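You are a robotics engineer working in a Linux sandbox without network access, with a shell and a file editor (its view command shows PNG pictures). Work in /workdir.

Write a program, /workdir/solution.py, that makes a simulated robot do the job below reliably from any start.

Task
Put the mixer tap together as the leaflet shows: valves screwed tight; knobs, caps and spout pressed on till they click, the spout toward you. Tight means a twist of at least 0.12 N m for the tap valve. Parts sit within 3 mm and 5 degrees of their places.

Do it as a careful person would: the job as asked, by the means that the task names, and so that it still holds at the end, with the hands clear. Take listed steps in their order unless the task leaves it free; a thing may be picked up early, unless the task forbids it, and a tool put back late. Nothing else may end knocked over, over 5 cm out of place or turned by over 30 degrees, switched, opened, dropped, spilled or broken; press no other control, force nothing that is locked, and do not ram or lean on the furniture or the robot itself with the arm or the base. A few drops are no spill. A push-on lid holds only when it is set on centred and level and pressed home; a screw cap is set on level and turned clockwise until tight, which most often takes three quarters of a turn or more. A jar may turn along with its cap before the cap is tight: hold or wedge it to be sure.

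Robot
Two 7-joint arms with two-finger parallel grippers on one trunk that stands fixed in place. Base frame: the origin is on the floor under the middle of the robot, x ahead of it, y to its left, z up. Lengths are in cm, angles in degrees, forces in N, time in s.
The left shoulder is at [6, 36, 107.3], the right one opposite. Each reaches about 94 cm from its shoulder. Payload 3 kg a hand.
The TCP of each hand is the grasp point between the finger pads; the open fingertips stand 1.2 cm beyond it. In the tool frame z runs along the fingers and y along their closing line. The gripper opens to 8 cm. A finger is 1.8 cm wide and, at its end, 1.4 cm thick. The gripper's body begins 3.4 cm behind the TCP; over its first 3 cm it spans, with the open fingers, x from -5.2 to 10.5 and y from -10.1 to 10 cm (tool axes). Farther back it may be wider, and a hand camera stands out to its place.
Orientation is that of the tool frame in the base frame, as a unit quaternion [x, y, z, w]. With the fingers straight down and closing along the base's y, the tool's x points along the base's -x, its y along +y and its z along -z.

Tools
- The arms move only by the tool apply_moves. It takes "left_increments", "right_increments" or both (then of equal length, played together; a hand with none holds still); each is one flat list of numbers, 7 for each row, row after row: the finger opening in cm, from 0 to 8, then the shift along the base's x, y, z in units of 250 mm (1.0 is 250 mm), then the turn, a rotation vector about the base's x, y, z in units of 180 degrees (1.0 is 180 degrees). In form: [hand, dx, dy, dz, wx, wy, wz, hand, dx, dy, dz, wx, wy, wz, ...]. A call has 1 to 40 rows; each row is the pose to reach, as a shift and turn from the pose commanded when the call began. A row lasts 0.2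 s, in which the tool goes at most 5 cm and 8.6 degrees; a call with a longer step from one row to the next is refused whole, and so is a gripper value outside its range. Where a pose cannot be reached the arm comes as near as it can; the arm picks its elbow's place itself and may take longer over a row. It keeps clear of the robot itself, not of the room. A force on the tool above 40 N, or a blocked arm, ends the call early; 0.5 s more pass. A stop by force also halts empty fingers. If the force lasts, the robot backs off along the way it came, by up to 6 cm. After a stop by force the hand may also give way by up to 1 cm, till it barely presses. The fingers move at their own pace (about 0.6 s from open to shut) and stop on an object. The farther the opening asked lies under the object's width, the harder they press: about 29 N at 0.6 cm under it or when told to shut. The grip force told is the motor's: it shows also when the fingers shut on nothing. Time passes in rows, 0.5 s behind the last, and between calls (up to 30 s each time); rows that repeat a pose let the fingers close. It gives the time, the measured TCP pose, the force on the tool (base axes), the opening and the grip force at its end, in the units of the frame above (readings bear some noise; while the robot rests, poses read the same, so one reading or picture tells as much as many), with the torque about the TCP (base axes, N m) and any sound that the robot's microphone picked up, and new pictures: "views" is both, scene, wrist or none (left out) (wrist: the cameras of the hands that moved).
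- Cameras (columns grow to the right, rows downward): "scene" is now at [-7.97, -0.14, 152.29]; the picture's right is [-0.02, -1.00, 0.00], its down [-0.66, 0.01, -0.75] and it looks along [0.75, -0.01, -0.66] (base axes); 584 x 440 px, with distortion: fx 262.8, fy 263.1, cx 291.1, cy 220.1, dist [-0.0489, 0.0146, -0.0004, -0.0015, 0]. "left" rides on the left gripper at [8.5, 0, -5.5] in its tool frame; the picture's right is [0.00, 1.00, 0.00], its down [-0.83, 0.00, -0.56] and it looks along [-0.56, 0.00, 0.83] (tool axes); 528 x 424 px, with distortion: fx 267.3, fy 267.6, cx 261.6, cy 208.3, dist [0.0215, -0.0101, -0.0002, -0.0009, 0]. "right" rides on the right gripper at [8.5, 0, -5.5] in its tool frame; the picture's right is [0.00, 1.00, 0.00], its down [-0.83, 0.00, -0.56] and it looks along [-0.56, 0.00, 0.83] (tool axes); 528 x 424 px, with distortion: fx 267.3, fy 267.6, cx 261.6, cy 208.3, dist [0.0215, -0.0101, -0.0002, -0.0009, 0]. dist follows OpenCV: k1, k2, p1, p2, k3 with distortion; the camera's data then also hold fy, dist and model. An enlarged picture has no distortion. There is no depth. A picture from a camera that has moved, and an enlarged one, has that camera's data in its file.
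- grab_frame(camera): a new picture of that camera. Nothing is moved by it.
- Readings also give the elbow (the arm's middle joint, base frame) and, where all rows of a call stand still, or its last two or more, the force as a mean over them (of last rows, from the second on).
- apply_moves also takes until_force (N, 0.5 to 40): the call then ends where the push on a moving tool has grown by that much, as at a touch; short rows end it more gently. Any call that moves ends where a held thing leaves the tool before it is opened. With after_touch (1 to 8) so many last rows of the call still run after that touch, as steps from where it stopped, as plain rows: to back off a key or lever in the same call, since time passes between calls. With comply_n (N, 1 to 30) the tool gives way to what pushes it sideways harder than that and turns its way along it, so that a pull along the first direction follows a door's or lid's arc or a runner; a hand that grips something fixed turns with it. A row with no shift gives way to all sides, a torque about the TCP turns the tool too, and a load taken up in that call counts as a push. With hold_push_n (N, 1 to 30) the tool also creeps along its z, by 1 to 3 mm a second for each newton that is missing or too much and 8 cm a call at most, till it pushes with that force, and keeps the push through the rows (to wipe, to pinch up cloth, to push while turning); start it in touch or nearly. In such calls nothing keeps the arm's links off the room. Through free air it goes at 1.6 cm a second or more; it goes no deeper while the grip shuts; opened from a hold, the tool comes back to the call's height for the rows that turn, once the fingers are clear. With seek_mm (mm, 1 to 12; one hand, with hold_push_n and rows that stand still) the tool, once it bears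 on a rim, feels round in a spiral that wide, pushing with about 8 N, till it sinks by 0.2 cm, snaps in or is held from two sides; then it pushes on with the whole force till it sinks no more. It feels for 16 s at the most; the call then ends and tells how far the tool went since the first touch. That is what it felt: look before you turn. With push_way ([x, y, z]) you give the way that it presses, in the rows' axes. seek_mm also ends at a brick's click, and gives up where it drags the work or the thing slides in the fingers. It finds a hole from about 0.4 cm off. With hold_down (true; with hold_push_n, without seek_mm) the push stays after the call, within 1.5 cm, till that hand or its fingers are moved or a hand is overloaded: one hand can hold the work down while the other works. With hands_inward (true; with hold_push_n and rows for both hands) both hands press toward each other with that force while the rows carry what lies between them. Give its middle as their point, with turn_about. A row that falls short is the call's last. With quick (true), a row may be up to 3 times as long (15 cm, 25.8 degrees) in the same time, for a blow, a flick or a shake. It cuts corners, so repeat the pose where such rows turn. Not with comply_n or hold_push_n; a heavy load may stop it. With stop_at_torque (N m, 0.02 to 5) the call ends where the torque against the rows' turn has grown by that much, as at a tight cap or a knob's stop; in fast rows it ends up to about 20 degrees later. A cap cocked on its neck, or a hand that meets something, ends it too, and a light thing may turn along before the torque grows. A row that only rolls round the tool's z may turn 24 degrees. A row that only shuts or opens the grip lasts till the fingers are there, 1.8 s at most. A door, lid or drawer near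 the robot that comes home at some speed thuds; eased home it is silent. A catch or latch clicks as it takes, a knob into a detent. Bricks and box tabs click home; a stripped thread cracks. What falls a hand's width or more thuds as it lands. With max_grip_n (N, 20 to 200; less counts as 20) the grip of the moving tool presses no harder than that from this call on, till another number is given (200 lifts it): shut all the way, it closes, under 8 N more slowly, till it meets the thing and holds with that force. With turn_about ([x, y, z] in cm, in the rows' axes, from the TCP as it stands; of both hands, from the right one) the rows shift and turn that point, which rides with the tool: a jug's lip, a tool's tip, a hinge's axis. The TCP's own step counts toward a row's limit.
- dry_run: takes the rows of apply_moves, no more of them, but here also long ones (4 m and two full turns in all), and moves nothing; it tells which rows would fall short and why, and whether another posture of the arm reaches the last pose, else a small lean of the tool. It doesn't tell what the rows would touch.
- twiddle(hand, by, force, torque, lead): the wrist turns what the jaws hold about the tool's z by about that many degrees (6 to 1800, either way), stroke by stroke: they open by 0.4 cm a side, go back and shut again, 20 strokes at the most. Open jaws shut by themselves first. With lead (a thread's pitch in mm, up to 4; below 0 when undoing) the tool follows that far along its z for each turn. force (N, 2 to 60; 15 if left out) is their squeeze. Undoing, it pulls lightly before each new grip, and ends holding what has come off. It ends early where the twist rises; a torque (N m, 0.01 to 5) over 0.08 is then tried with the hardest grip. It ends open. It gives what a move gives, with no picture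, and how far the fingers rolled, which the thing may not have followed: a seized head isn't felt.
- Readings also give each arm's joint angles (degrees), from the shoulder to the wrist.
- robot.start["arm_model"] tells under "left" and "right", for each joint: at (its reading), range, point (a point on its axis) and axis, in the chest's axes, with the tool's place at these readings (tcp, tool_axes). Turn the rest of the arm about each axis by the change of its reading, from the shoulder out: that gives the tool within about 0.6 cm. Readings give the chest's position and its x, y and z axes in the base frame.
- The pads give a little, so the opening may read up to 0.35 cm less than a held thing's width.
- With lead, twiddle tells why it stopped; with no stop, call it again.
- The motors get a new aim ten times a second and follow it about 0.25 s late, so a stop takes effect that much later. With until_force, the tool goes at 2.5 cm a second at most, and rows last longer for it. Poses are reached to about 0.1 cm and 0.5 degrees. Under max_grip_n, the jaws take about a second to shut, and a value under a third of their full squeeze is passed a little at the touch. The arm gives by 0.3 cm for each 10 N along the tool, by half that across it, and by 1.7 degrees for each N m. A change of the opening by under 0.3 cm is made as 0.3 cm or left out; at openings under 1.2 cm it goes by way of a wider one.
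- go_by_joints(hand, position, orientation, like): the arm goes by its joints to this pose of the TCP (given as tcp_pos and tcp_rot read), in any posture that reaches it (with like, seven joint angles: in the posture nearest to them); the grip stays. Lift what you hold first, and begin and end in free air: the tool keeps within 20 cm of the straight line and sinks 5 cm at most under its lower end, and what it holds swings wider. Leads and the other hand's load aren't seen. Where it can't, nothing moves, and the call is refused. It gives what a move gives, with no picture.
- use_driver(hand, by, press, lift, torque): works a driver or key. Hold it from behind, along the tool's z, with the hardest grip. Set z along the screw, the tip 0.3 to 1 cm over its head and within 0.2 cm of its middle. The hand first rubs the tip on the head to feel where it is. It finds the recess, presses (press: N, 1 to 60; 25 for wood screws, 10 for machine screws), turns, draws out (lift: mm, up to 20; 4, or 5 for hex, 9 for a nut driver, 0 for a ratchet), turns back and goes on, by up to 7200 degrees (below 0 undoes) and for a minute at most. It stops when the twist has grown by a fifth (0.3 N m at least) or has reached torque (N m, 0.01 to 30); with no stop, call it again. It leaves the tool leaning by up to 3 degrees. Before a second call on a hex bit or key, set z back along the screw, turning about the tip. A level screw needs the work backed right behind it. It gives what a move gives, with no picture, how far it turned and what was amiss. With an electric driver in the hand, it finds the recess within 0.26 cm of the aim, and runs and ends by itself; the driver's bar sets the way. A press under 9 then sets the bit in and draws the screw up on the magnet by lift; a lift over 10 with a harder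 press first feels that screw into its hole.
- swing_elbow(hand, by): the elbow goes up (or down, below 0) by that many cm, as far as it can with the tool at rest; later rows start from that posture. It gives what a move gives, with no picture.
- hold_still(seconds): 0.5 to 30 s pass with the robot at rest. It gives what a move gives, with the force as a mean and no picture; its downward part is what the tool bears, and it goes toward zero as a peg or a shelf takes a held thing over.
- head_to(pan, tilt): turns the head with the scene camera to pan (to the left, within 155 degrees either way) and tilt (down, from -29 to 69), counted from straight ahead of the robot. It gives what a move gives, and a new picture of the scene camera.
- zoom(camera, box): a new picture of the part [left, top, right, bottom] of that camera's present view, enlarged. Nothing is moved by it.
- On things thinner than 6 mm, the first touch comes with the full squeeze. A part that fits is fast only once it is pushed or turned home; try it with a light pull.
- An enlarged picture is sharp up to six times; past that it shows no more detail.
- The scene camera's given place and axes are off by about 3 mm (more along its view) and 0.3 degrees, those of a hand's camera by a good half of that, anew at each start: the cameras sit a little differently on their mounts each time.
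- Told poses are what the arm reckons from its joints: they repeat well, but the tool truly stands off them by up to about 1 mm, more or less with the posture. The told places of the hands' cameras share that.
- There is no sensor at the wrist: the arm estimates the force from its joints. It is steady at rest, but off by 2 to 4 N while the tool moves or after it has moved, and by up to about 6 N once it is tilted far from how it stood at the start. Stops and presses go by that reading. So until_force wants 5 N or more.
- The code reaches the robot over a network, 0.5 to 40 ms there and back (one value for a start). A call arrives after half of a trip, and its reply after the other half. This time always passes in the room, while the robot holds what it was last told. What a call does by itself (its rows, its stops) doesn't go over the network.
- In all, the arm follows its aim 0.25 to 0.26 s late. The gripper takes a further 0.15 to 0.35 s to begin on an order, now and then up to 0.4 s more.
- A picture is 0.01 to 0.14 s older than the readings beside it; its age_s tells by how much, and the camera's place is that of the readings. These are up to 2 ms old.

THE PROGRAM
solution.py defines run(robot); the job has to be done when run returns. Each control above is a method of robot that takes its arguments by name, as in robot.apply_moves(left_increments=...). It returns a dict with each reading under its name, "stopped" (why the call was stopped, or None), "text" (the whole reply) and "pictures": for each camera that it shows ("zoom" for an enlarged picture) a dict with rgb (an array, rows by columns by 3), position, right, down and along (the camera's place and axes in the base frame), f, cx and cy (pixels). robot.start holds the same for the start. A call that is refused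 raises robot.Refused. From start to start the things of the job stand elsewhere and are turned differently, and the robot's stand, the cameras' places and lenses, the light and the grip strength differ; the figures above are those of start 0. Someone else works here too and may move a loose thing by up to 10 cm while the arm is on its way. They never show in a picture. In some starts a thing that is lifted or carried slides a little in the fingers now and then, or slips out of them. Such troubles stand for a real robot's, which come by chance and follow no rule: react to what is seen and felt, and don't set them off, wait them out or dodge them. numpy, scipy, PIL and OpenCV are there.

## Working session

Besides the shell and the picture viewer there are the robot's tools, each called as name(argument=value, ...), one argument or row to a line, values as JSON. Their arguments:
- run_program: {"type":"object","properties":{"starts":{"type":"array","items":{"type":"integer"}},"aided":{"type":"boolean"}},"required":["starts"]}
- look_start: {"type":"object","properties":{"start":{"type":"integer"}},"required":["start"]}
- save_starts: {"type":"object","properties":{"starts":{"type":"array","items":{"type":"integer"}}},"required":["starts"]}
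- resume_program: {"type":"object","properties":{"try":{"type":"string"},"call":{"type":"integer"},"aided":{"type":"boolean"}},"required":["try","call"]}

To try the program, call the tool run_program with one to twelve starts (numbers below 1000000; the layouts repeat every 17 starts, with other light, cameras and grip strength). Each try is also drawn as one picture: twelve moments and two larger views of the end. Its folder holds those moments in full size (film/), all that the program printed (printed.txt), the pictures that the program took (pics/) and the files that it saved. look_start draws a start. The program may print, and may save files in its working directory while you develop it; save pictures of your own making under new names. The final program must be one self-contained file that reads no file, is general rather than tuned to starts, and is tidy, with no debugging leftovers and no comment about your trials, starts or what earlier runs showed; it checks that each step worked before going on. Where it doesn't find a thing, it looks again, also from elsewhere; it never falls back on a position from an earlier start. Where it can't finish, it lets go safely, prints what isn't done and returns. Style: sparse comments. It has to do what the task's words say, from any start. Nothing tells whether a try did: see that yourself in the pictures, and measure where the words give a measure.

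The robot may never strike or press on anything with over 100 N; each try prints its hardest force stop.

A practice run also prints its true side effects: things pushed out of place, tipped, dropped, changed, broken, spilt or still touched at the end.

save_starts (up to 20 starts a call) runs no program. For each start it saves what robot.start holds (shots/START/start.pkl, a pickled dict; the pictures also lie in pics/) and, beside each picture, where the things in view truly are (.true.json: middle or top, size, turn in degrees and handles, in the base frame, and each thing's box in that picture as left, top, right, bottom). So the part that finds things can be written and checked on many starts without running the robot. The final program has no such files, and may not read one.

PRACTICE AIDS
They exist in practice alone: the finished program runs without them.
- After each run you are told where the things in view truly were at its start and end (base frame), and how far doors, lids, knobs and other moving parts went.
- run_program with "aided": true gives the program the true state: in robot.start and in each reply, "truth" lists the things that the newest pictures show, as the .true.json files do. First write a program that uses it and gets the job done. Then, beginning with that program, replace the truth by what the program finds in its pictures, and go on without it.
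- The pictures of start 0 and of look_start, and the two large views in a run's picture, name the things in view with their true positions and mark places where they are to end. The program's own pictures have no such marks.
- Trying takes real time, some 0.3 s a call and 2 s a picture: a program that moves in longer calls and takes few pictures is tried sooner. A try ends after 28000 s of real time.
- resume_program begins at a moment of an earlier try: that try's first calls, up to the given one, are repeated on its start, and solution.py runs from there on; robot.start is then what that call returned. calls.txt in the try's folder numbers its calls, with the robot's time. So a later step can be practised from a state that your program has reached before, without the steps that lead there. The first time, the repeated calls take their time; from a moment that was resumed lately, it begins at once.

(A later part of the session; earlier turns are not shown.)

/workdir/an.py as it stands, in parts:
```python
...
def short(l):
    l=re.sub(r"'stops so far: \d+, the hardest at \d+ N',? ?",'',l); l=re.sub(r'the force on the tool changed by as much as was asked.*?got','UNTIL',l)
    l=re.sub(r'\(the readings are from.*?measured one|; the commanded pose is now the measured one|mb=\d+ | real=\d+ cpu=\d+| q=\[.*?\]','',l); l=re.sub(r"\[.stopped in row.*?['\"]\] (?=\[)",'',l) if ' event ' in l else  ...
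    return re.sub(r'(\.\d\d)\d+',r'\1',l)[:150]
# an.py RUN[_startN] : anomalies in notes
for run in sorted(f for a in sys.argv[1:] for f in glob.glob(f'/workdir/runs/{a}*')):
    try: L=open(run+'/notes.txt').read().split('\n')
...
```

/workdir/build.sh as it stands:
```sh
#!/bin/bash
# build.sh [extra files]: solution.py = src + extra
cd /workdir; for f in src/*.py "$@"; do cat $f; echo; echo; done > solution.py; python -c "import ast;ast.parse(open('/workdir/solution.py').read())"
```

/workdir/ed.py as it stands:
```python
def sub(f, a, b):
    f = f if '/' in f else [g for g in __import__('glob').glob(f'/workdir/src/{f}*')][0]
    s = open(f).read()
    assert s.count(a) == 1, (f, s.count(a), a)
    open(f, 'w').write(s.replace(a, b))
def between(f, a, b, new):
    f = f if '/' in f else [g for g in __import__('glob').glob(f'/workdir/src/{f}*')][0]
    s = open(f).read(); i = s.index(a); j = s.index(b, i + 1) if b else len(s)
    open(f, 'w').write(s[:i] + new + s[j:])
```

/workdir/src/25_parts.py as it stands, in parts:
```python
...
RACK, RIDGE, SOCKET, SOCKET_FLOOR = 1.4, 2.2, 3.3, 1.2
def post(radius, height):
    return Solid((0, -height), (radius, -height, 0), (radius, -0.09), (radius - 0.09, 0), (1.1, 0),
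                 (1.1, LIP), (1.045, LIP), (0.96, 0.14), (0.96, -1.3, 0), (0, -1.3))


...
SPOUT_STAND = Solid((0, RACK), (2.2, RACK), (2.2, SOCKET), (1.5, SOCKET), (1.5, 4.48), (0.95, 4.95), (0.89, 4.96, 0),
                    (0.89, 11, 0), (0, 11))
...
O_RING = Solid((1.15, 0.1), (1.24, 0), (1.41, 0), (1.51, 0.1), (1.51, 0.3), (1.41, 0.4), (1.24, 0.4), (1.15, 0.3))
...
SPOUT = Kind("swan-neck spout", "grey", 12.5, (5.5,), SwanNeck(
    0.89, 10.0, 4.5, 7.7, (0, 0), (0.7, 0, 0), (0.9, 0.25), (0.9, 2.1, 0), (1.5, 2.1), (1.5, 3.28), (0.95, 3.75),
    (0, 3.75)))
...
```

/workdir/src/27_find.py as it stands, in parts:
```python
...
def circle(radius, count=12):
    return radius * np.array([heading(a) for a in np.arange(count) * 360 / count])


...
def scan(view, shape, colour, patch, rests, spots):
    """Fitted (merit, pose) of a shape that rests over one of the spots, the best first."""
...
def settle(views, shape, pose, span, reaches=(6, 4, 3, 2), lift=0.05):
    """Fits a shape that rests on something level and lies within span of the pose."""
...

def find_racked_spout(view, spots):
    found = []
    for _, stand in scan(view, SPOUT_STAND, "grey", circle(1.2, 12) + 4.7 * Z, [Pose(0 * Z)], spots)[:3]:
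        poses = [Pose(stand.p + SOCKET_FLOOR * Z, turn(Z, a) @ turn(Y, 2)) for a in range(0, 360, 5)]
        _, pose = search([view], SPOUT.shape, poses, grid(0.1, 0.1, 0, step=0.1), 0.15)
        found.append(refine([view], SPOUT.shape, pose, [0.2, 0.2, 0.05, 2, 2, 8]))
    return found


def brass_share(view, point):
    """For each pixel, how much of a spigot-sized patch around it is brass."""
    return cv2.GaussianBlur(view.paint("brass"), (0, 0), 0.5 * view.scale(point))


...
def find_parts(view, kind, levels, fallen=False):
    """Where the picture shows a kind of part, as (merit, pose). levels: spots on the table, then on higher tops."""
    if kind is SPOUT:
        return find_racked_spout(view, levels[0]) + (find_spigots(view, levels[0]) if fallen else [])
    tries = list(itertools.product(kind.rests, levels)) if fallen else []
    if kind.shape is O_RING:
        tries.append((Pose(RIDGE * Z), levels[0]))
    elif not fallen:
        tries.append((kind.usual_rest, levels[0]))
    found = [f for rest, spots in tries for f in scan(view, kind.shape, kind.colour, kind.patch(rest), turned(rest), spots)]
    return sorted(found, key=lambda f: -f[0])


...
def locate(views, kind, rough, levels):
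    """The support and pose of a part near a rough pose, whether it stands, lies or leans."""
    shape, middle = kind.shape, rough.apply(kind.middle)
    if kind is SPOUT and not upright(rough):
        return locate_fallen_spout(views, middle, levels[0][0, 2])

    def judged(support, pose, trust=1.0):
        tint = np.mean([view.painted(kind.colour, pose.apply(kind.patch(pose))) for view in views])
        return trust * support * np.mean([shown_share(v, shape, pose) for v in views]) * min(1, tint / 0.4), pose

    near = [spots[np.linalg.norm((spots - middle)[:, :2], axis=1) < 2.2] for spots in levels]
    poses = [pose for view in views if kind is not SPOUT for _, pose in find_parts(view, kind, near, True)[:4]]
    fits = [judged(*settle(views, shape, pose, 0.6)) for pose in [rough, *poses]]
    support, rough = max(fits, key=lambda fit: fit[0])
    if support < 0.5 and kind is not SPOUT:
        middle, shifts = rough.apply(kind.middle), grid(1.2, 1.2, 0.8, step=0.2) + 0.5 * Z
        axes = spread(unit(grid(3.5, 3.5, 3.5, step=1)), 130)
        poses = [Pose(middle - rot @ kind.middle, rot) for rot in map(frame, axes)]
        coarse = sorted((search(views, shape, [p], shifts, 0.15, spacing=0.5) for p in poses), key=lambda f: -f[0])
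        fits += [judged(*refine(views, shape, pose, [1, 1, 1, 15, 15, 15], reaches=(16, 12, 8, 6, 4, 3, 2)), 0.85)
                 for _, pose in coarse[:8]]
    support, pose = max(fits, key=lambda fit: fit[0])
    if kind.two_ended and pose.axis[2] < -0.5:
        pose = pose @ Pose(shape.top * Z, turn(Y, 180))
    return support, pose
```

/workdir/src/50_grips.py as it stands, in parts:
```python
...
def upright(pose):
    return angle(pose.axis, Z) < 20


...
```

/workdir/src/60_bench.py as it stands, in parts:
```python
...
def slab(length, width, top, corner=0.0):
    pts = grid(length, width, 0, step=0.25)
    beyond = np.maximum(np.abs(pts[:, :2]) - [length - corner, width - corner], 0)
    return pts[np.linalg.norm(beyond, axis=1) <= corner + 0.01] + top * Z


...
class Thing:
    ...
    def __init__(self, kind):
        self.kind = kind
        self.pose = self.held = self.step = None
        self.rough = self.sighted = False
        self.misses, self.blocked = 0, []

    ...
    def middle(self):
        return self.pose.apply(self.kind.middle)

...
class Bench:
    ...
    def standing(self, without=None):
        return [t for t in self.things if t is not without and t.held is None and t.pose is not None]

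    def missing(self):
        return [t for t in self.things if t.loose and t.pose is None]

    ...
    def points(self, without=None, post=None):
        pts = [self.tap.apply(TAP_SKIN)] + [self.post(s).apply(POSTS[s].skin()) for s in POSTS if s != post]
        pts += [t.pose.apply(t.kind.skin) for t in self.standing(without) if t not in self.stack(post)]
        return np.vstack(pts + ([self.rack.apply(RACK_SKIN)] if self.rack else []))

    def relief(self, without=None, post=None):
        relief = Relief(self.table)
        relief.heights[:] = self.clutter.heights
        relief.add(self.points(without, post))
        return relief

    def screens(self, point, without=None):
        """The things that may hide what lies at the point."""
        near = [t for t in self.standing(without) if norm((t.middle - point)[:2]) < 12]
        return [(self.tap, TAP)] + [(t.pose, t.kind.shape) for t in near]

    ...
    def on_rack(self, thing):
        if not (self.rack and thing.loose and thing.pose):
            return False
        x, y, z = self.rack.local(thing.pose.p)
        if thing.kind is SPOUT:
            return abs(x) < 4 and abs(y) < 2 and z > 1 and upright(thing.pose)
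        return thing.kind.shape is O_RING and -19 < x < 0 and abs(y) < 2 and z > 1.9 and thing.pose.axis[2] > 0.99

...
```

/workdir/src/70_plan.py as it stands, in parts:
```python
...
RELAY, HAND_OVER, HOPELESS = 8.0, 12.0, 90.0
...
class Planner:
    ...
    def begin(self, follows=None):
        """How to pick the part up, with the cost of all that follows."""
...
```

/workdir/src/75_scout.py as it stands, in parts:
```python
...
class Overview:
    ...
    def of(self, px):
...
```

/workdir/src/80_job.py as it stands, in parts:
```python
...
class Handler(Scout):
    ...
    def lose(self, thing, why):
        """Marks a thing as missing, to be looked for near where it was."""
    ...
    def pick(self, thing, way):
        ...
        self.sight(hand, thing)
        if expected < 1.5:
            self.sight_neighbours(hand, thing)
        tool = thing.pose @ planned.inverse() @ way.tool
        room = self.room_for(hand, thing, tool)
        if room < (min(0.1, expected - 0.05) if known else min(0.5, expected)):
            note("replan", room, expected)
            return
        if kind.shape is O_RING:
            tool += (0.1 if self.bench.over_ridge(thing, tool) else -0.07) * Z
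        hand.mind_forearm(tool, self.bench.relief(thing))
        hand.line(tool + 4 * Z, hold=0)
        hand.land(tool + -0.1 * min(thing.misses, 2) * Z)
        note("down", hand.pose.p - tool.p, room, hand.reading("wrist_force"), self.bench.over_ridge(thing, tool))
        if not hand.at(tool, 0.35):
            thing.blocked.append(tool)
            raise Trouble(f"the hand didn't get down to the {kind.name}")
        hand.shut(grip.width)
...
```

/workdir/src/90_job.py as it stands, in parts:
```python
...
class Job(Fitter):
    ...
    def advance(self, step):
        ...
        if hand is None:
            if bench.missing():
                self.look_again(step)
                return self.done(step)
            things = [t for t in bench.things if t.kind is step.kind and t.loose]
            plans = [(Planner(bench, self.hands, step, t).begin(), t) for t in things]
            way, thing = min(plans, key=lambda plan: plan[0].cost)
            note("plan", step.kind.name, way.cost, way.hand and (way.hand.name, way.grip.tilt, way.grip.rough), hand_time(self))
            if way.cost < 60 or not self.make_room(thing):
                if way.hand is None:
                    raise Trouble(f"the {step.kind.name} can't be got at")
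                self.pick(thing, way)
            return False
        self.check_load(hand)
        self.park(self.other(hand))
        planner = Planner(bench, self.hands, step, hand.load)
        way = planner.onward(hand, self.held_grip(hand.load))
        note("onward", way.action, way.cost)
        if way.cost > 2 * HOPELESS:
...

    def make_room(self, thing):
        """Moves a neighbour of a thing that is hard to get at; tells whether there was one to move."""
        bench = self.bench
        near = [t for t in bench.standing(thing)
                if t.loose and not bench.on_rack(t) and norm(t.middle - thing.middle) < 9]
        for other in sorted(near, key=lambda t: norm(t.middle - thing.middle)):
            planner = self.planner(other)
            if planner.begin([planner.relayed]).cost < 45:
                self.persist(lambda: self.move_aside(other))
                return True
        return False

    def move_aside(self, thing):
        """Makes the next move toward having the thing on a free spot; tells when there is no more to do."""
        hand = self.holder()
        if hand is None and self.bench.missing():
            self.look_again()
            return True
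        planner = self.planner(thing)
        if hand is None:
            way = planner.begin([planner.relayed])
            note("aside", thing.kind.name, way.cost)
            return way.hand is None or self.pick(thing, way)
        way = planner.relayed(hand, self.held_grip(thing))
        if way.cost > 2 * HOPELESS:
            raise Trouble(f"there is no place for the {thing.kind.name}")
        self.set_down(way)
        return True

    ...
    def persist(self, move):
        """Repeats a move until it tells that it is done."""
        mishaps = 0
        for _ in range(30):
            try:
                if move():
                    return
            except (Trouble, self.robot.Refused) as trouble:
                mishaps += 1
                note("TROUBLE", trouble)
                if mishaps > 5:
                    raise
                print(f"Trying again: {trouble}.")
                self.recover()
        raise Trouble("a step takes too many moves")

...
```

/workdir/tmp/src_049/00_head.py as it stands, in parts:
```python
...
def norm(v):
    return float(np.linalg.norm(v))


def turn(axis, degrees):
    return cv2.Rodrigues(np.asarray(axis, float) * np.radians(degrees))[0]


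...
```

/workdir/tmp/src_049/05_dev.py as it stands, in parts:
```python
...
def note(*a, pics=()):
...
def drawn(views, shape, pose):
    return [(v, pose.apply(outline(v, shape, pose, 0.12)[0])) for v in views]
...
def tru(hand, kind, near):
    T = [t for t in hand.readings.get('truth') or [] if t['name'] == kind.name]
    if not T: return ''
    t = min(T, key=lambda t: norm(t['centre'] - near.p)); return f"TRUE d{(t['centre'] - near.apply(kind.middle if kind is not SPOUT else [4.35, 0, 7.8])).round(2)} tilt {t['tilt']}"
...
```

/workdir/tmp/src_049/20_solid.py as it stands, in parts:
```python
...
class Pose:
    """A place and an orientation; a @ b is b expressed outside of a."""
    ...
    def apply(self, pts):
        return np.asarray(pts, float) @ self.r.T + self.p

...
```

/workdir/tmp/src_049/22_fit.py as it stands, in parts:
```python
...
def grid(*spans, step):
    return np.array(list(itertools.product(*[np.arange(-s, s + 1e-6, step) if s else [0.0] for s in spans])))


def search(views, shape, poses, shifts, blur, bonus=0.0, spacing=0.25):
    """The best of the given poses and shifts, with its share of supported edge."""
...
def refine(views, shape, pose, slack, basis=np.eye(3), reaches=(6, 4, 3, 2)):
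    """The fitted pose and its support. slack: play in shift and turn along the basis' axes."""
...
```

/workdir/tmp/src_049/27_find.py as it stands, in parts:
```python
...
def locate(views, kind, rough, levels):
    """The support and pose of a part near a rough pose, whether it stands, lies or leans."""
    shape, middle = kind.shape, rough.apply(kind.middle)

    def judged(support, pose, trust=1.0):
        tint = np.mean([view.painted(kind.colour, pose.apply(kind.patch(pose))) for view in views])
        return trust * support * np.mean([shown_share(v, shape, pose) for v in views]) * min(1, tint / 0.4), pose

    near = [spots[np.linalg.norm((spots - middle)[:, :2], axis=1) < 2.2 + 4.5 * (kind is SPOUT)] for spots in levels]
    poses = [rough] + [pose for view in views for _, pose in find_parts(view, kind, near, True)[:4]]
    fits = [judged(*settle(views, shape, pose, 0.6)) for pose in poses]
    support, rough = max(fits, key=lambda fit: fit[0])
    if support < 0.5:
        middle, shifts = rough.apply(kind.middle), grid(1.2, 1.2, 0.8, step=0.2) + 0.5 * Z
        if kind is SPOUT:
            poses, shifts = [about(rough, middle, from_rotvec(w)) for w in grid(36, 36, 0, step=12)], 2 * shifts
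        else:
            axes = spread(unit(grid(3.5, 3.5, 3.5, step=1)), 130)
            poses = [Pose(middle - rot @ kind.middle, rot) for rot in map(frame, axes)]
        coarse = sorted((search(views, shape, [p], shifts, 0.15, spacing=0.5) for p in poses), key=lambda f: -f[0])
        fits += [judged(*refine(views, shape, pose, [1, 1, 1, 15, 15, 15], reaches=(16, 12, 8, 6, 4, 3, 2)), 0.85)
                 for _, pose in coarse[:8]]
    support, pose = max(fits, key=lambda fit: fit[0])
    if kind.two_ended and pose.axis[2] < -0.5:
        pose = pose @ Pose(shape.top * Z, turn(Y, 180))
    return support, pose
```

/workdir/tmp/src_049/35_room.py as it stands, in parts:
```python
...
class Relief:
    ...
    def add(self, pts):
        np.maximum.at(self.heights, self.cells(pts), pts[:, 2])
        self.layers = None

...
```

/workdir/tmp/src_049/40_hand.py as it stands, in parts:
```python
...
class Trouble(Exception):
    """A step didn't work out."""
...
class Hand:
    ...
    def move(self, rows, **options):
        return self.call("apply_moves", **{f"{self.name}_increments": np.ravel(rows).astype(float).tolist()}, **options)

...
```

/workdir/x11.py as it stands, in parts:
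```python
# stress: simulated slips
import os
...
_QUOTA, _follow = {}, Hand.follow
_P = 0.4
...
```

```bash
cd /workdir && cat > tmp/e1.py <<'EOF'
import sys; sys.path.insert(0,'/workdir')
from ed import *
between('27', "def find_racked_spout(", "def brass_share(", '''def fit_standing_spout(views, foot, span):
    poses = [Pose(foot, turn(Z, a) @ turn(Y, 2)) for a in range(0, 360, 5)]
    _, pose = search(views, SPOUT.shape, poses, grid(span, span, 0, step=0.1), 0.15)
    return refine(views, SPOUT.shape, pose, [0.2, 0.2, 0.05, 2, 2, 8])


def find_racked_spout(view, spots):
    stands = scan(view, SPOUT_STAND, "grey", circle(1.2, 12) + 4.7 * Z, [Pose(0 * Z)], spots)[:3]
    return [fit_standing_spout([view], stand.p + SOCKET_FLOOR * Z, 0.1) for _, stand in stands]


''')
sub('27', """    if kind is SPOUT and not upright(rough):
        return""", """    if kind is SPOUT and upright(rough):
        return fit_standing_spout(views, rough.p, 0.8)
    if kind is SPOUT:
        return""")
sub('27', """    poses = [pose for view in views if kind is not SPOUT for _, pose in find_parts(view, kind, near, True)[:4]]
    fits = [judged(*settle(views, shape, pose, 0.6)) for pose in [rough, *poses]]
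""", """    poses = [rough] + [pose for view in views for _, pose in find_parts(view, kind, near, True)[:4]]
    fits = [judged(*settle(views, shape, pose, 0.6)) for pose in poses]
""")
sub('27', "if support < 0.5 and kind is not SPOUT:", "if support < 0.5:")
sub('60', """        relief.add(self.points(without, post))
        return relief
""", """        relief.add(self.points(without, post))
        if self.rack and self.things[-1] in self.missing():
            relief.add(self.rack.apply(slab(20, 20, SOCKET_FLOOR + 2 * SPOUT.middle[2], 20)))
            if all(t.step for t in self.things[:-1]):
                relief.add(self.post(0).apply(slab(10.5, 10.5, 2 * SPOUT.middle[2] - 1.5, 10.5)))
        return relief
""")
sub('60', """    def relief(self, without=None, post=None):
""", """    def relief(self, without=None, post=None):
        \"\"\"What a hand has to keep clear of. A missing spout may stand in a rack that was moved, or in its post.\"\"\"
""")
sub('85', """        if kind.shape is O_RING:
            poses = [pose] + [Pose(pose.p + off""", """        if kind is SPOUT:
            support, thing.pose = fit_standing_spout([view], pose.p, 0.1)
            note("after", kind.name, support, 0.0, thing.pose.p - foot, thing.pose.r[:, 0], tru(hand, kind, thing.pose), pics=drawn([view], kind.shape, thing.pose))
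            return support > 0.25
        if kind.shape is O_RING:
            poses = [pose] + [Pose(pose.p + off""")
sub('90', """                    raise Trouble(f"the {step.kind.name} can't be got at")""", """                    self.lose(thing, "can't be got at")""")
sub('90', "if way.cost < 60 or not self.make_room(thing):", "if way.cost < 60 or not self.make_room(thing, way.cost):")
between('90', "    def make_room(", "    def move_aside(", '''    def make_room(self, thing, cost):
        """Moves a neighbour that makes a thing hard to get at; tells whether there was one to move."""
        bench = self.bench
        near = [t for t in bench.standing(thing) if t.loose and not bench.on_rack(t) and t not in thing.made_room
                and norm(t.middle - thing.middle) < 11]
        for other in sorted(near, key=lambda t: norm(t.middle - thing.middle)):
            pose, other.pose = other.pose, None
            gain = min(cost, 2 * HOPELESS) - self.planner(thing).begin().cost
            other.pose = pose
            planner = self.planner(other)
            if (gain > 8 or cost > HOPELESS) and planner.begin([planner.relayed]).cost < 45:
                thing.made_room.append(other)
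                self.persist(lambda: self.move_aside(other))
                return True
        return False

''')
sub('60', "self.misses, self.blocked = 0, []", "self.misses, self.blocked, self.made_room = 0, [], []")
sub('90', "if mishaps > 5:", "if mishaps > 7:")
sub('90', "for _ in range(30):", "for _ in range(40):")
EOF
python tmp/e1.py; grep -n "after swan" runs/049_*/notes.txt runs/048_*/notes.txt | cut -c1-170; ./build.sh x11.py
```

```text
runs/049_start50/notes.txt:337:337 after swan-neck spout 0.143 0.132 [ 0.012  0.079 -1.946] [-0.003  0.01   1.   ] TRUE d[  7.04  -1.68 -11.28] tilt 91
runs/049_start51/notes.txt:305:305 after swan-neck spout 0.425 0.973 [ 0.075 -0.054 -1.634] [-0.017 -0.002  1.   ] TRUE d[ 0.18 -0.02  0.04] tilt 0
runs/049_start52/notes.txt:281:281 after swan-neck spout 0.436 1.0 [-0.103  0.033 -1.865] [ 0.005 -0.005  1.   ] TRUE d[0.08 0.07 0.3 ] tilt 0
runs/049_start53/notes.txt:283:283 after swan-neck spout 0.438 1.0 [-0.087 -0.049 -1.934] [-0.002  0.     1.   ] TRUE d[0.22 0.06 0.23] tilt 0
runs/049_start54/notes.txt:297:297 after swan-neck spout 0.483 1.0 [ 0.009  0.046 -1.841] [ 0.001 -0.002  1.   ] TRUE d[ 0.05 -0.23  0.13] tilt 0
runs/049_start56/notes.txt:311:311 after swan-neck spout 0.402 0.876 [-0.09  -0.015 -1.84 ] [0.008 0.001 1.   ] TRUE d[ 0.08 -0.02  0.13] tilt 0
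runs/048_start46/notes.txt:338:338 after swan-neck spout 0.415 1.0 [-0.003  0.03  -1.953] [-0.022 -0.007  1.   ] TRUE d[0.28 0.03 0.38] tilt 0
runs/048_start47/notes.txt:269:269 after swan-neck spout 0.458 0.832 [-0.035  0.047 -1.964] [ 0.005 -0.004  1.   ] TRUE d[ 0.05 -0.08  0.28] tilt 0
runs/048_start48/notes.txt:311:311 after swan-neck spout 0.455 0.767 [-0.096  0.04  -1.952] [ 0.007 -0.007  1.   ] TRUE d[ 0.18 -0.06  0.1 ] tilt 0
runs/048_start49/notes.txt:335:335 after swan-neck spout 0.469 1.0 [ 0.002 -0.05  -1.683] [-0.005  0.005  1.   ] TRUE d[0.15 0.   0.04] tilt 0
runs/048_start58/notes.txt:298:298 after swan-neck spout 0.444 0.982 [-0.092 -0.029 -1.907] [0.001 0.002 1.   ] TRUE d[0.21 0.13 0.23] tilt 0
runs/048_start61/notes.txt:298:298 after swan-neck spout 0.438 0.75 [-0.051 -0.011 -2.002] [ 0.007 -0.004  1.   ] TRUE d[ 0.11 -0.22  0.26] tilt 0
```

run_program(
  starts=[62,63,64,65,66,67],
  aided=true,
)

```text
start 62: the program ran to its end; ended at 1779 s after 596 calls; force stops 1, the hardest at 40 N; side effects: none; picture: runs/051_start62/film.png
truly, at the start (base frame, cm): valve seal middle [62.0, -24.4, 76.4], turned -171.0 degrees; valve seal middle [67.0, -23.6, 76.4], turned -171.0 degrees; spout ring middle [71.9, -22.8, 76.4], turned -171.0 degrees; spout collar middle [61.6, -7.4, 74.6], turned -95.0 degrees; flow insert middle [68.4, -10.4, 74.8], turned -55.0 degrees; washer jumper middle [62.8, 15.7, 75.4], turned 13.0 degrees; valve shroud middle [87.8, 20.1, 76.1], turned 152.0 degrees; washer jumper middle [67.4, 8.6, 75.4], turned 75.0 degrees; valve shroud middle [83.0, 5.4, 76.1], turned -69.0 degrees; tap valve middle [61.7, 32.4, 75.1], turned -79.0 degrees; tap knob middle [78.6, 24.6, 75.5], turned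 -176.0 degrees; red index cap middle [63.5, 20.2, 74.8], turned 68.0 degrees; tap valve middle [61.6, 4.5, 75.1], turned -38.0 degrees; tap knob middle [71.8, 35.2, 75.5], turned -140.0 degrees; blue index cap middle [85.3, -1.4, 74.8], turned -44.0 degrees; swan-neck spout middle [81.1, -21.4, 83.1], turned 99.0 degrees
truly, at the end (base frame, cm): spout ring middle [76.0, 5.0, 84.0], turned -149.0 degrees; spout collar middle [76.0, 4.9, 80.2], turned -80.0 degrees; flow insert middle [76.0, 5.0, 80.6], turned -40.0 degrees; washer jumper middle [76.0, 12.7, 81.6], turned -3.0 degrees; valve shroud middle [76.0, -2.6, 81.7], turned 114.0 degrees; washer jumper middle [76.0, -2.5, 81.6], turned 59.0 degrees; valve shroud middle [76.0, 12.5, 81.7], turned -81.0 degrees; tap valve middle [76.0, -2.6, 83.3], turned 105.0 degrees; tap knob middle [76.0, 12.6, 85.5], turned 169.0 degrees; red index cap middle [76.0, 12.6, 87.3], turned 70.0 degrees; tap valve middle [76.0, 12.6, 83.3], turned -90.0 degrees; tap knob middle [76.0, -2.6, 85.5], turned -140.0 degrees; blue index cap middle [76.0, -2.6, 87.4], turned 26.0 degrees; swan-neck spout middle [71.7, 5.0, 90.0], turned -90.0 degrees; igniter button cap middle [61.0, 65.6, 75.6], turned 180.0 degrees; hob knob middle [61.2, 55.2, 75.2], turned -110.0 degrees
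Trying again: the valve shroud slipped out of the hand.
Trying again: the jaws didn't close on the valve shroud.
Trying again: the valve shroud is no longer where it was.
Trying again: the spout collar slipped out of the hand.
Trying again: the valve seal slipped out of the hand.
Trying again: the jaws didn't close on the valve seal.
Trying again: the valve seal is no longer where it was.
Trying again: the valve shroud slipped out of the hand.
The tap is assembled.

start 63: the program ran to its end; ended at 420 s after 139 calls; force stops 0; side effects: none; picture: runs/051_start63/film.png
truly, at the start (base frame, cm): valve seal middle [68.9, -17.1, 76.4], turned -170.0 degrees; valve seal middle [73.8, -16.3, 76.4], turned -170.0 degrees; spout ring middle [78.8, -15.4, 76.4], turned -170.0 degrees; spout collar middle [65.4, 32.1, 74.6], turned -110.0 degrees; flow insert middle [88.7, 7.0, 74.8], turned -94.0 degrees; washer jumper middle [69.7, 43.5, 75.4], turned 65.0 degrees; valve shroud middle [59.7, 20.8, 76.1], turned -26.0 degrees; washer jumper middle [62.2, -7.3, 75.4], turned 80.0 degrees; valve shroud middle [82.0, -2.6, 76.1], turned 132.0 degrees; tap valve middle [84.5, 45.7, 75.1], turned 159.0 degrees; tap knob middle [84.6, 30.1, 75.5], turned 123.0 degrees; red index cap middle [68.4, 19.3, 74.8], turned -49.0 degrees; tap valve middle [63.1, 9.1, 75.1], turned -84.0 degrees; tap knob middle [75.1, 37.4, 75.5], turned -105.0 degrees; blue index cap middle [64.6, -0.2, 74.8], turned 69.0 degrees; swan-neck spout middle [87.9, -13.9, 83.1], turned 100.0 degrees
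truly, at the end (base frame, cm): valve seal middle [68.9, -17.1, 76.4], turned -170.0 degrees; valve seal middle [73.8, -16.3, 76.4], turned -170.0 degrees; spout ring middle [78.8, -15.4, 76.4], turned -170.0 degrees; spout collar middle [65.4, 32.1, 74.6], turned -110.0 degrees; flow insert middle [93.1, 6.4, 74.8], turned -102.0 degrees; washer jumper middle [69.7, 43.5, 75.4], turned 65.0 degrees; valve shroud middle [59.7, 20.8, 76.1], turned -26.0 degrees; washer jumper middle [62.2, -7.3, 75.4], turned 80.0 degrees; valve shroud middle [82.0, -2.6, 76.1], turned 132.0 degrees; tap valve middle [72.9, -4.5, 75.1], turned 89.0 degrees; tap knob middle [84.6, 30.1, 75.5], turned 123.0 degrees; red index cap middle [68.4, 19.3, 74.8], turned -49.0 degrees; tap valve middle [63.1, 9.1, 75.1], turned -84.0 degrees; tap knob middle [75.1, 37.4, 75.5], turned -105.0 degrees; blue index cap middle [64.6, -0.2, 74.8], turned 69.0 degrees; swan-neck spout middle [87.9, -13.9, 83.1], turned 100.0 degrees
Trying again: the left forearm hangs too low.
Trying again: the flow insert slipped out of the hand.
Trying again: the flow insert can't be got at.
Trying again: the flow insert can't be got at.
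Trying again: the flow insert can't be got at.
Trying again: the flow insert can't be got at.
Trying again: the flow insert can't be got at.
Stopped: the flow insert can't be got at.
Not fitted: flow insert, spout collar, washer jumper, washer jumper, valve seal, valve seal, spout ring, tap valve, tap valve, valve shroud, valve shroud, tap knob, tap knob, red index cap, blue index cap, swan-neck spout.

start 64: the program ran to its end; ended at 2718 s after 1037 calls; force stops 0; side effects: none; picture: runs/051_start64/film.png
truly, at the start (base frame, cm): valve seal middle [40.9, -1.3, 76.4], turned 144.0 degrees; valve seal middle [45.0, -4.2, 76.4], turned 144.0 degrees; spout ring middle [49.0, -7.2, 76.4], turned 144.0 degrees; spout collar middle [69.8, 8.3, 74.6], turned 13.0 degrees; flow insert middle [59.8, 29.3, 74.8], turned 2.0 degrees; washer jumper middle [58.1, 34.1, 75.4], turned -43.0 degrees; valve shroud middle [87.8, 37.6, 76.1], turned 90.0 degrees; washer jumper middle [48.0, 12.8, 75.4], turned 58.0 degrees; valve shroud middle [52.3, 4.2, 76.1], turned 88.0 degrees; tap valve middle [51.1, 23.8, 75.1], turned -144.0 degrees; tap knob middle [78.1, 36.7, 75.5], turned -50.0 degrees; red index cap middle [70.5, 33.6, 74.8], turned -28.0 degrees; tap valve middle [43.4, 21.3, 75.1], turned -15.0 degrees; tap knob middle [74.7, 48.9, 75.5], turned 62.0 degrees; blue index cap middle [77.8, 20.1, 74.8], turned 82.0 degrees; swan-neck spout middle [56.5, -12.6, 83.1], turned 54.0 degrees
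truly, at the end (base frame, cm): spout ring middle [64.4, 20.5, 84.0], turned -166.0 degrees; spout collar middle [64.3, 20.4, 80.2], turned -62.0 degrees; flow insert middle [64.3, 20.5, 80.6], turned 2.0 degrees; washer jumper middle [69.7, 25.9, 81.6], turned -44.0 degrees; valve shroud middle [59.0, 15.1, 81.7], turned 60.0 degrees; washer jumper middle [59.0, 15.1, 81.6], turned 57.0 degrees; valve shroud middle [69.7, 25.8, 81.7], turned 117.0 degrees; tap valve middle [69.7, 25.9, 83.3], turned -30.0 degrees; tap knob middle [69.7, 25.9, 85.5], turned -65.0 degrees; red index cap middle [69.7, 25.9, 87.3], turned -44.0 degrees; tap knob middle [59.0, 15.1, 85.5], turned -110.0 degrees; blue index cap middle [59.0, 15.1, 87.3], turned 86.0 degrees; swan-neck spout middle [80.4, -27.1, 75.2], turned 166.0 degrees; leaflet middle [70.8, -58.1, 87.3], turned 45.0 degrees
Trying again: the tap valve slipped out of the hand.
Trying again: the valve seal slipped out of the hand.
Trying again: the valve seal slipped out of the hand.
Trying again: the tap knob slipped out of the hand.
Trying again: the right hand didn't get there.
Trying again: the swan-neck spout slipped out of the hand.
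Trying again: the swan-neck spout slipped out of the hand.
Trying again: the swan-neck spout can't be found.
Trying again: the swan-neck spout can't be found.
Trying again: the swan-neck spout can't be found.
Trying again: the swan-neck spout can't be found.
Trying again: the swan-neck spout can't be found.
Stopped: the swan-neck spout can't be found.
Not fitted: swan-neck spout.

start 65: the program ran to its end; ended at 1649 s after 494 calls; force stops 0; side effects: none; picture: runs/051_start65/film.png
truly, at the start (base frame, cm): valve seal middle [37.3, 5.2, 76.4], turned 135.0 degrees; valve seal middle [40.8, 1.6, 76.4], turned 135.0 degrees; spout ring middle [44.3, -1.9, 76.4], turned 135.0 degrees; spout collar middle [63.5, 6.2, 74.6], turned 52.0 degrees; flow insert middle [42.4, 17.4, 74.8], turned 10.0 degrees; washer jumper middle [51.7, 20.1, 75.4], turned 12.0 degrees; valve shroud middle [77.7, 14.7, 76.1], turned 175.0 degrees; washer jumper middle [49.7, 5.1, 75.4], turned -134.0 degrees; valve shroud middle [36.5, 15.1, 76.1], turned -57.0 degrees; tap valve middle [84.3, 36.7, 75.1], turned 63.0 degrees; tap knob middle [78.7, 30.9, 75.5], turned 159.0 degrees; red index cap middle [65.4, 43.0, 74.8], turned 136.0 degrees; tap valve middle [55.2, 26.0, 75.1], turned -173.0 degrees; tap knob middle [62.2, 35.2, 75.5], turned 30.0 degrees; blue index cap middle [69.3, 9.7, 74.8], turned 37.0 degrees; swan-neck spout middle [50.9, -8.5, 83.1], turned 45.0 degrees
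truly, at the end (base frame, cm): valve seal middle [69.7, 25.9, 81.6], turned 179.0 degrees; valve seal middle [59.0, 15.2, 81.6], turned 125.0 degrees; spout ring middle [64.3, 20.5, 84.0], turned 168.0 degrees; spout collar middle [64.3, 20.6, 80.2], turned 64.0 degrees; flow insert middle [64.4, 20.5, 80.6], turned 25.0 degrees; washer jumper middle [69.8, 25.9, 81.6], turned 13.0 degrees; valve shroud middle [77.7, 14.7, 76.1], turned 175.0 degrees; washer jumper middle [58.9, 15.1, 81.6], turned -83.0 degrees; valve shroud middle [36.5, 15.1, 76.1], turned -57.0 degrees; tap valve middle [93.7, 24.8, 75.1], turned 168.0 degrees; tap knob middle [78.7, 30.9, 75.5], turned 159.0 degrees; red index cap middle [65.4, 43.0, 74.8], turned 136.0 degrees; tap valve middle [69.7, 25.9, 83.3], turned -103.0 degrees; tap knob middle [62.2, 35.2, 75.5], turned 30.0 degrees; blue index cap middle [47.4, 12.0, 74.8], turned 67.0 degrees; swan-neck spout middle [50.9, -8.5, 83.1], turned 45.0 degrees
Trying again: the spout collar slipped out of the hand.
Trying again: the washer jumper slipped out of the hand.
Trying again: the valve seal slipped out of the hand.
Trying again: the spout ring slipped out of the hand.
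Trying again: the tap valve slipped out of the hand.
Trying again: the tap valve can't be got at.
Trying again: the tap valve can't be got at.
Trying again: the tap valve can't be got at.
Trying again: the tap valve can't be got at.
Trying again: the tap valve can't be got at.
Trying again: the tap valve can't be got at.
Stopped: the tap valve can't be got at.
Not fitted: tap valve, valve shroud, valve shroud, tap knob, tap knob, red index cap, blue index cap, swan-neck spout.

start 66: the program ran to its end; ended at 1807 s after 641 calls; force stops 0; side effects: none; picture: runs/051_start66/film.png
truly, at the start (base frame, cm): valve seal middle [50.9, -8.8, 76.4], turned 141.0 degrees; valve seal middle [54.8, -11.9, 76.4], turned 141.0 degrees; spout ring middle [58.7, -15.0, 76.4], turned 141.0 degrees; spout collar middle [51.6, 5.8, 74.6], turned 63.0 degrees; flow insert middle [67.2, 35.8, 74.8], turned 70.0 degrees; washer jumper middle [58.3, -1.3, 75.4], turned 50.0 degrees; valve shroud middle [59.8, 22.6, 76.1], turned 55.0 degrees; washer jumper middle [88.8, 11.9, 75.4], turned 131.0 degrees; valve shroud middle [69.3, -4.1, 76.1], turned 108.0 degrees; tap valve middle [73.7, 3.9, 75.1], turned 40.0 degrees; tap knob middle [74.7, 36.9, 75.5], turned 157.0 degrees; red index cap middle [82.0, 29.0, 74.8], turned -17.0 degrees; tap valve middle [61.6, 13.4, 75.1], turned -21.0 degrees; tap knob middle [70.0, 27.5, 75.5], turned 57.0 degrees; blue index cap middle [46.7, 1.9, 74.8], turned 76.0 degrees; swan-neck spout middle [65.9, -20.8, 83.1], turned 51.0 degrees
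truly, at the end (base frame, cm): spout collar middle [71.4, 13.5, 80.2], turned 70.0 degrees; flow insert middle [71.4, 13.5, 80.6], turned 58.0 degrees; washer jumper middle [76.8, 18.8, 81.6], turned 63.0 degrees; valve shroud middle [59.8, 22.6, 76.1], turned 55.0 degrees; washer jumper middle [65.9, 8.3, 81.8], turned 124.0 degrees; valve shroud middle [69.3, -4.1, 76.1], turned 108.0 degrees; tap valve middle [52.3, 15.5, 75.1], turned 0.0 degrees; tap knob middle [74.7, 36.9, 75.5], turned 157.0 degrees; red index cap middle [82.0, 29.0, 74.8], turned -17.0 degrees; tap valve middle [43.3, 3.6, 75.1], turned -41.0 degrees; tap knob middle [70.0, 27.5, 75.5], turned 57.0 degrees; blue index cap middle [46.7, 1.9, 74.8], turned 76.0 degrees; swan-neck spout middle [65.9, -20.8, 83.1], turned 51.0 degrees
Trying again: the tap valve slipped out of the hand.
Trying again: the spout collar slipped out of the hand.
Trying again: the valve seal slipped out of the hand.
Trying again: the valve seal can't be found.
Trying again: the valve seal can't be found.
Trying again: the valve seal can't be found.
Trying again: the valve seal can't be found.
Trying again: the valve seal can't be found.
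Trying again: the valve seal can't be found.
Stopped: the valve seal can't be found.
Not fitted: valve seal, valve seal, spout ring, tap valve, tap valve, valve shroud, valve shroud, tap knob, tap knob, red index cap, blue index cap, swan-neck spout.

start 67: the program ran to its end; ended at 2631 s after 802 calls; force stops 0; side effects: none; picture: runs/051_start67/film.png
truly, at the start (base frame, cm): valve seal middle [73.1, -21.0, 76.4], turned -169.0 degrees; valve seal middle [78.0, -20.1, 76.4], turned -169.0 degrees; spout ring middle [82.9, -19.1, 76.4], turned -169.0 degrees; spout collar middle [60.8, 2.3, 74.6], turned 179.0 degrees; flow insert middle [79.8, 27.8, 74.8], turned -4.0 degrees; washer jumper middle [81.3, -5.3, 75.4], turned 134.0 degrees; valve shroud middle [62.0, 24.2, 76.1], turned -14.0 degrees; washer jumper middle [58.4, -16.0, 75.4], turned -104.0 degrees; valve shroud middle [86.9, 16.7, 76.1], turned -66.0 degrees; tap valve middle [71.0, 41.5, 75.1], turned -124.0 degrees; tap knob middle [79.5, 36.9, 75.5], turned -81.0 degrees; red index cap middle [60.7, 36.6, 74.8], turned 81.0 degrees; tap valve middle [63.3, -9.2, 75.1], turned 125.0 degrees; tap knob middle [72.3, 27.8, 75.5], turned -4.0 degrees; blue index cap middle [58.4, -3.8, 74.8], turned 96.0 degrees; swan-neck spout middle [92.1, -17.4, 83.1], turned 101.0 degrees
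truly, at the end (base frame, cm): spout ring middle [76.0, 10.0, 84.0], turned -120.0 degrees; spout collar middle [76.0, 10.0, 80.2], turned 179.0 degrees; flow insert middle [76.0, 10.0, 80.6], turned -19.0 degrees; washer jumper middle [75.9, 17.5, 81.6], turned 148.0 degrees; valve shroud middle [76.0, 17.5, 81.7], turned 1.0 degrees; valve shroud middle [76.0, 2.3, 81.7], turned -50.0 degrees; tap valve middle [76.0, 2.4, 83.3], turned 46.0 degrees; tap knob middle [76.0, 2.4, 85.5], turned -95.0 degrees; red index cap middle [76.0, 17.6, 87.4], turned 66.0 degrees; tap knob middle [76.0, 17.6, 85.5], turned -18.0 degrees; blue index cap middle [76.0, 2.4, 87.3], turned 111.0 degrees; swan-neck spout middle [88.9, 3.6, 75.2], turned -106.0 degrees; hob knob middle [61.2, 60.2, 75.2], turned -110.0 degrees; igniter button cap middle [61.0, 70.6, 75.6], turned 180.0 degrees
Trying again: the washer jumper slipped out of the hand.
Trying again: the washer jumper slipped out of the hand.
Trying again: the jaws didn't close on the washer jumper.
Trying again: the jaws didn't close on the washer jumper.
Trying again: the jaws didn't close on the washer jumper.
Trying again: the tap valve slipped out of the hand.
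Trying again: the swan-neck spout slipped out of the hand.
Trying again: the swan-neck spout can't be got at.
Trying again: the swan-neck spout can't be got at.
Trying again: the swan-neck spout can't be got at.
Trying again: the swan-neck spout can't be got at.
Trying again: the swan-neck spout can't be got at.
Trying again: the swan-neck spout can't be got at.
Stopped: the swan-neck spout can't be got at.
Not fitted: swan-neck spout.
```

```bash
cd /workdir && cat > an2.py <<'EOF'
import sys,glob,re
# an2.py RUN : slips and their recoveries
for run in sorted(f for a in sys.argv[1:] for f in glob.glob(f'/workdir/runs/{a}*')):
    print('==',run.split('/')[-1]); seen={}; on=False
    for l in open(run+'/notes.txt'):
        w=l.split()
        if len(w)<2: continue
        k=w[1]
        if k in('DROP','TROUBLE'): on=True
        if k=='seated' and 'False' not in l[:l.index('True')+11]: on=False
        if not on or k not in('DROP','TROUBLE','fallen','plan','onward','replan','aside','travel','nudge') or 'slipped' in l: continue
        l=re.sub(r'(\.\d)\d+',r'\1',re.sub(r'\s+',' ',l)) if k!='fallen' else re.sub(r'(\.\d\d)\d+',r'\1',re.sub(r'\s+',' ',l))
        l=re.sub(r' q=\[.*','',l).replace('[ ','[').replace(' ]',']').replace('TRUE ','')
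        key=re.sub(r'[-\d. \[\]]','',l); seen[key]=seen.get(key,0)+1
        if k=='DROP': seen={}
        if seen.get(key,0)>2 or k=='onward' and w[2]=='fit': continue
        print(' ',l[:120])
EOF
python an2.py 051
```

```text
== 051_start62
  48 DROP valve shroud 1 [81.0 2.6 82.9] 0.0 
  54 fallen valve shroud 0.62 [83.05 5.29 76.14] 0.0 d[0.05 0. -0.04] tilt 0 
  59 aside valve shroud 23.0 
  64 TROUBLE the jaws didn't close on the valve shroud 
  67 aside valve shroud 20.7 
  69 TROUBLE the valve shroud is no longer where it was 
  72 fallen valve shroud 0.60 [82.8 3.45 76.18] 0.0 d[0.1 -0.05 -0.09] tilt 0 
  79 replan 0.3 0.5 
  95 aside blue index cap 51.7 
  101 replan 0.0 0.1 
  104 aside blue index cap 63.4 
  111 plan flow insert 0.8 ('left', 0.0, False)
  130 DROP spout collar 1 [65.9 -4.3 80.9] 0.0 
  136 fallen spout collar 0.55 [61.58 -7.44 74.69] 0.0 d[0.02 -0.05 -0.09] tilt 0 
  138 plan spout collar 6.7 ('left', 0.0, False)
  178 DROP valve seal 4 [61.9 -9.1 80.9] 0.0 
  182 fallen valve seal 0.54 [57.51 -11.89 74.13] 0.0 d[-0.02 -0.1 0.06] tilt 180 
  184 plan valve seal 1.9 ('left', 0.0, False)
  193 TROUBLE the jaws didn't close on the valve seal 
  194 plan valve seal 1.8 ('left', 0.0, False)
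  196 TROUBLE the valve seal is no longer where it was 
  201 fallen valve seal 0.46 [65.62 -9.15 74.26] 0.40 d[0.08 -0.05 -0.06] tilt 180 
  302 DROP valve shroud 4 [83.3 9.4 82.9] 0.0 
  308 fallen valve shroud 0.55 [86.21 15.89 76.13] 0.0 d[0.09 0.01 -0.04] tilt 0 
  310 plan valve shroud 3.2 ('left', 11.9, False)
== 051_start63
  54 TROUBLE the left forearm hangs too low 
  55 plan flow insert 12.4 ('left', 34.0, False)
  62 DROP flow insert 1 [84.4 9.7 83.0] 0.0 
  66 fallen flow insert 0.57 [93.07 6.40 75.17] 0.31 d[0.02 -0. -0.37] tilt 180 
  69 plan flow insert inf None
  70 TROUBLE the flow insert can't be got at 
  73 fallen flow insert 0.56 [93.17 6.34 74.94] 0.0 d[-0.08 0.05 -0.14] tilt 180 
  75 plan flow insert inf None
  76 TROUBLE the flow insert can't be got at 
== 051_start64
  52 DROP tap valve 3 [43.3 19.9 82.7] 0.0 
  56 fallen tap valve 0.36 [38.75 19.66 75.20] 108.22 d[0.04 0.04 -0.1] tilt 108 
  65 plan flow insert 0.7 ('left', 0.0, False)
  133 DROP valve seal 1 [47.6 3.0 81.2] 0.0 
  137 fallen valve seal 0.40 [40.80 -1.17 76.45] 0.0 d[-0. -0.12 -0.05] tilt 0 
  139 plan valve seal 3.3 ('left', 0.0, False)
  145 travel ['heard: thud', 'stopped in row 10 (left hand): the held thing left the tool; the commanded pose is now the m
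  154 fallen valve seal 0.45 [56.59 37.62 74.31] 0.0 d[-0.09 -0.02 -0.12] tilt 0 
  156 plan valve seal 0.2 ('left', 0.0, False)
  252 DROP tap knob 3 [73.4 38.2 80.9] 0.0 
  258 fallen tap knob 0.42 [75.15 40.76 76.41] 90.0 d[-0.05 -0.17 -0.22] tilt 90 
  260 plan tap knob 1.2 ('left', 5.9, False)
  282 TROUBLE the right hand didn't get there 
  283 onward hand over 24.8 
  342 DROP swan-neck spout 1 [55.4 -6.3 79.9] 0.0 
  348 fallen swan-neck spout 0.33 [56.74 -12.85 82.88] 1.25 d[-0.03 0.16 0.11] tilt 2 
  350 plan swan-neck spout 7.3 ('left', 0.0, False)
  357 DROP swan-neck spout 4 [57.0 -3.9 85.9] 0.0 
  378 fallen swan-neck spout 0.0 [101.57 43.07 82.79] 1.71 [] 
  391 fallen swan-neck spout 0.04 [68.62 -6.32 82.76] 2.13 d[11.71 -20.91 -7.67] tilt 93 
  393 TROUBLE the swan-neck spout can't be found 
  427 fallen swan-neck spout 0.04 [68.62 -6.21 82.75] 2.14 d[11.71 -21.01 -7.66] tilt 93 
  438 TROUBLE the swan-neck spout can't be found 
  550 fallen swan-neck spout 0.0 [101.44 43.83 82.77] 1.93 [] 
== 051_start65
  81 fallen spout collar 0.59 [63.48 6.12 74.71] 0.0 d[0.02 0.08 -0.11] tilt 0 
  83 plan spout collar 6.6 ('left', 0.0, False)
  102 DROP washer jumper 1 [53.7 7.9 80.9] 0.0 
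  108 fallen washer jumper 0.46 [53.01 4.43 74.7] 104.28 d[0.09 0.06 -0.1] tilt 105 
  112 plan washer jumper 1.3 ('left', 5.9, False)
  160 DROP valve seal 3 [51.4 6.7 85.1] 0.0 
  166 fallen valve seal 0.41 [46.19 3.87 75.09] 35.31 d[0. 0.02 -0.1] tilt 35 
  168 plan valve seal 3.3 ('left', 0.0, False)
  202 DROP spout ring 6 [61.5 15.4 87.1] 0.0 
  210 fallen spout ring 0.45 [52.46 4.76 74.28] 0.0 d[0.13 0.04 -0.08] tilt 0 
  212 plan spout ring 0.6 ('left', 0.0, False)
  253 DROP tap valve 3 [77.2 32.3 83.1] 0.0 
  258 fallen tap valve 0.12 [69.88 25.67 80.74] 167.16 d[-0.19 0.23 2.56] tilt 0 
  264 fallen tap valve 0.0 [78.56 28.99 77.54] 78.35 d[-8.87 -3.09 5.76] tilt 0 
  271 plan tap valve inf None
  272 TROUBLE the tap valve can't be got at 
  278 plan tap valve inf None
  279 TROUBLE the tap valve can't be got at 
== 051_start66
  45 DROP tap valve 6 [38.1 4.3 80.7] 0.0 
  51 fallen tap valve 0.34 [43.31 3.62 75.17] 108.22 d[-0.02 -0.03 -0.08] tilt 108 
  57 aside tap valve 39.7 
  73 plan flow insert 0.2 ('left', 0.0, False)
  99 fallen spout collar 0.52 [55.48 6.88 74.76] 0.0 d[0.02 0.02 -0.16] tilt 0 
  101 plan spout collar 6.3 ('left', 0.0, False)
  144 fallen valve seal 0.39 [54.77 -11.91 76.49] 0.0 d[0.02 0.01 -0.09] tilt 0 
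  153 fallen valve seal 0.42 [54.79 -11.93 76.51] 0.0 d[0. 0.04 -0.11] tilt 0 
  173 TROUBLE the valve seal can't be found 
  201 TROUBLE the valve seal can't be found 
== 051_start67
  73 DROP washer jumper 6 [75.9 17.4 84.0] 0.0 
  80 fallen washer jumper 0.22 [75.58 2.65 80.49] 158.40 d[5.71 -7.96 -5.09] tilt 0 
  89 fallen washer jumper 0.00 [85.88 18.46 75.02] 132.99 d[-11.38 -2.87 5.17] tilt 105 
  129 plan washer jumper 10.5 ('right', 11.9, False)
  137 onward set down 8.8 
  138 DROP washer jumper 3 [72.4 -11.5 81.0] 0.0 
  142 fallen washer jumper 0.48 [76.09 -6.99 74.86] 104.28 d[0.1 -0.01 -0.26] tilt 105 
  148 plan washer jumper 32.2 ('right', 79.3, True)
  152 TROUBLE the jaws didn't close on the washer jumper 
  157 plan washer jumper 32.6 ('left', 76.4, True)
  165 TROUBLE the jaws didn't close on the washer jumper 
  170 plan washer jumper 31.6 ('right', 103.3, True)
  178 onward set down 22.1 
  181 plan washer jumper 14.1 ('right', 90.0, False)
  185 onward hand over 13.2 
  211 plan washer jumper 40.7 ('left', 109.2, True)
  213 replan 0.0 0.5 
  220 onward set down 21.2 
  221 plan washer jumper 13.2 ('right', 90.0, False)
  229 onward hand over 12.7 
  320 DROP tap valve 3 [74.9 33.1 84.7] 0.0 
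  324 fallen tap valve 0.34 [80.37 41.05 75.35] 107.73 d[0.03 0.04 -0.26] tilt 108 
  327 plan tap valve 34.4 ('left', 109.7, True)
  333 onward set down 22.2 
  334 plan tap valve 14.1 ('right', 90.0, False)
  342 onward hand over 21.1 
  444 DROP swan-neck spout 6 [81.9 -1.0 85.4] 0.0 
  454 fallen swan-neck spout 0.48 [89.01 3.31 75.49] 92.46 d[0.02 0.17 -0.3] tilt 93 
  456 plan swan-neck spout inf None
  457 TROUBLE the swan-neck spout can't be got at 
  468 fallen swan-neck spout 0.46 [89.01 3.26 75.54] 92.57 d[0.02 0.21 -0.35] tilt 93 
  470 plan swan-neck spout inf None
  471 TROUBLE the swan-neck spout can't be got at 
```

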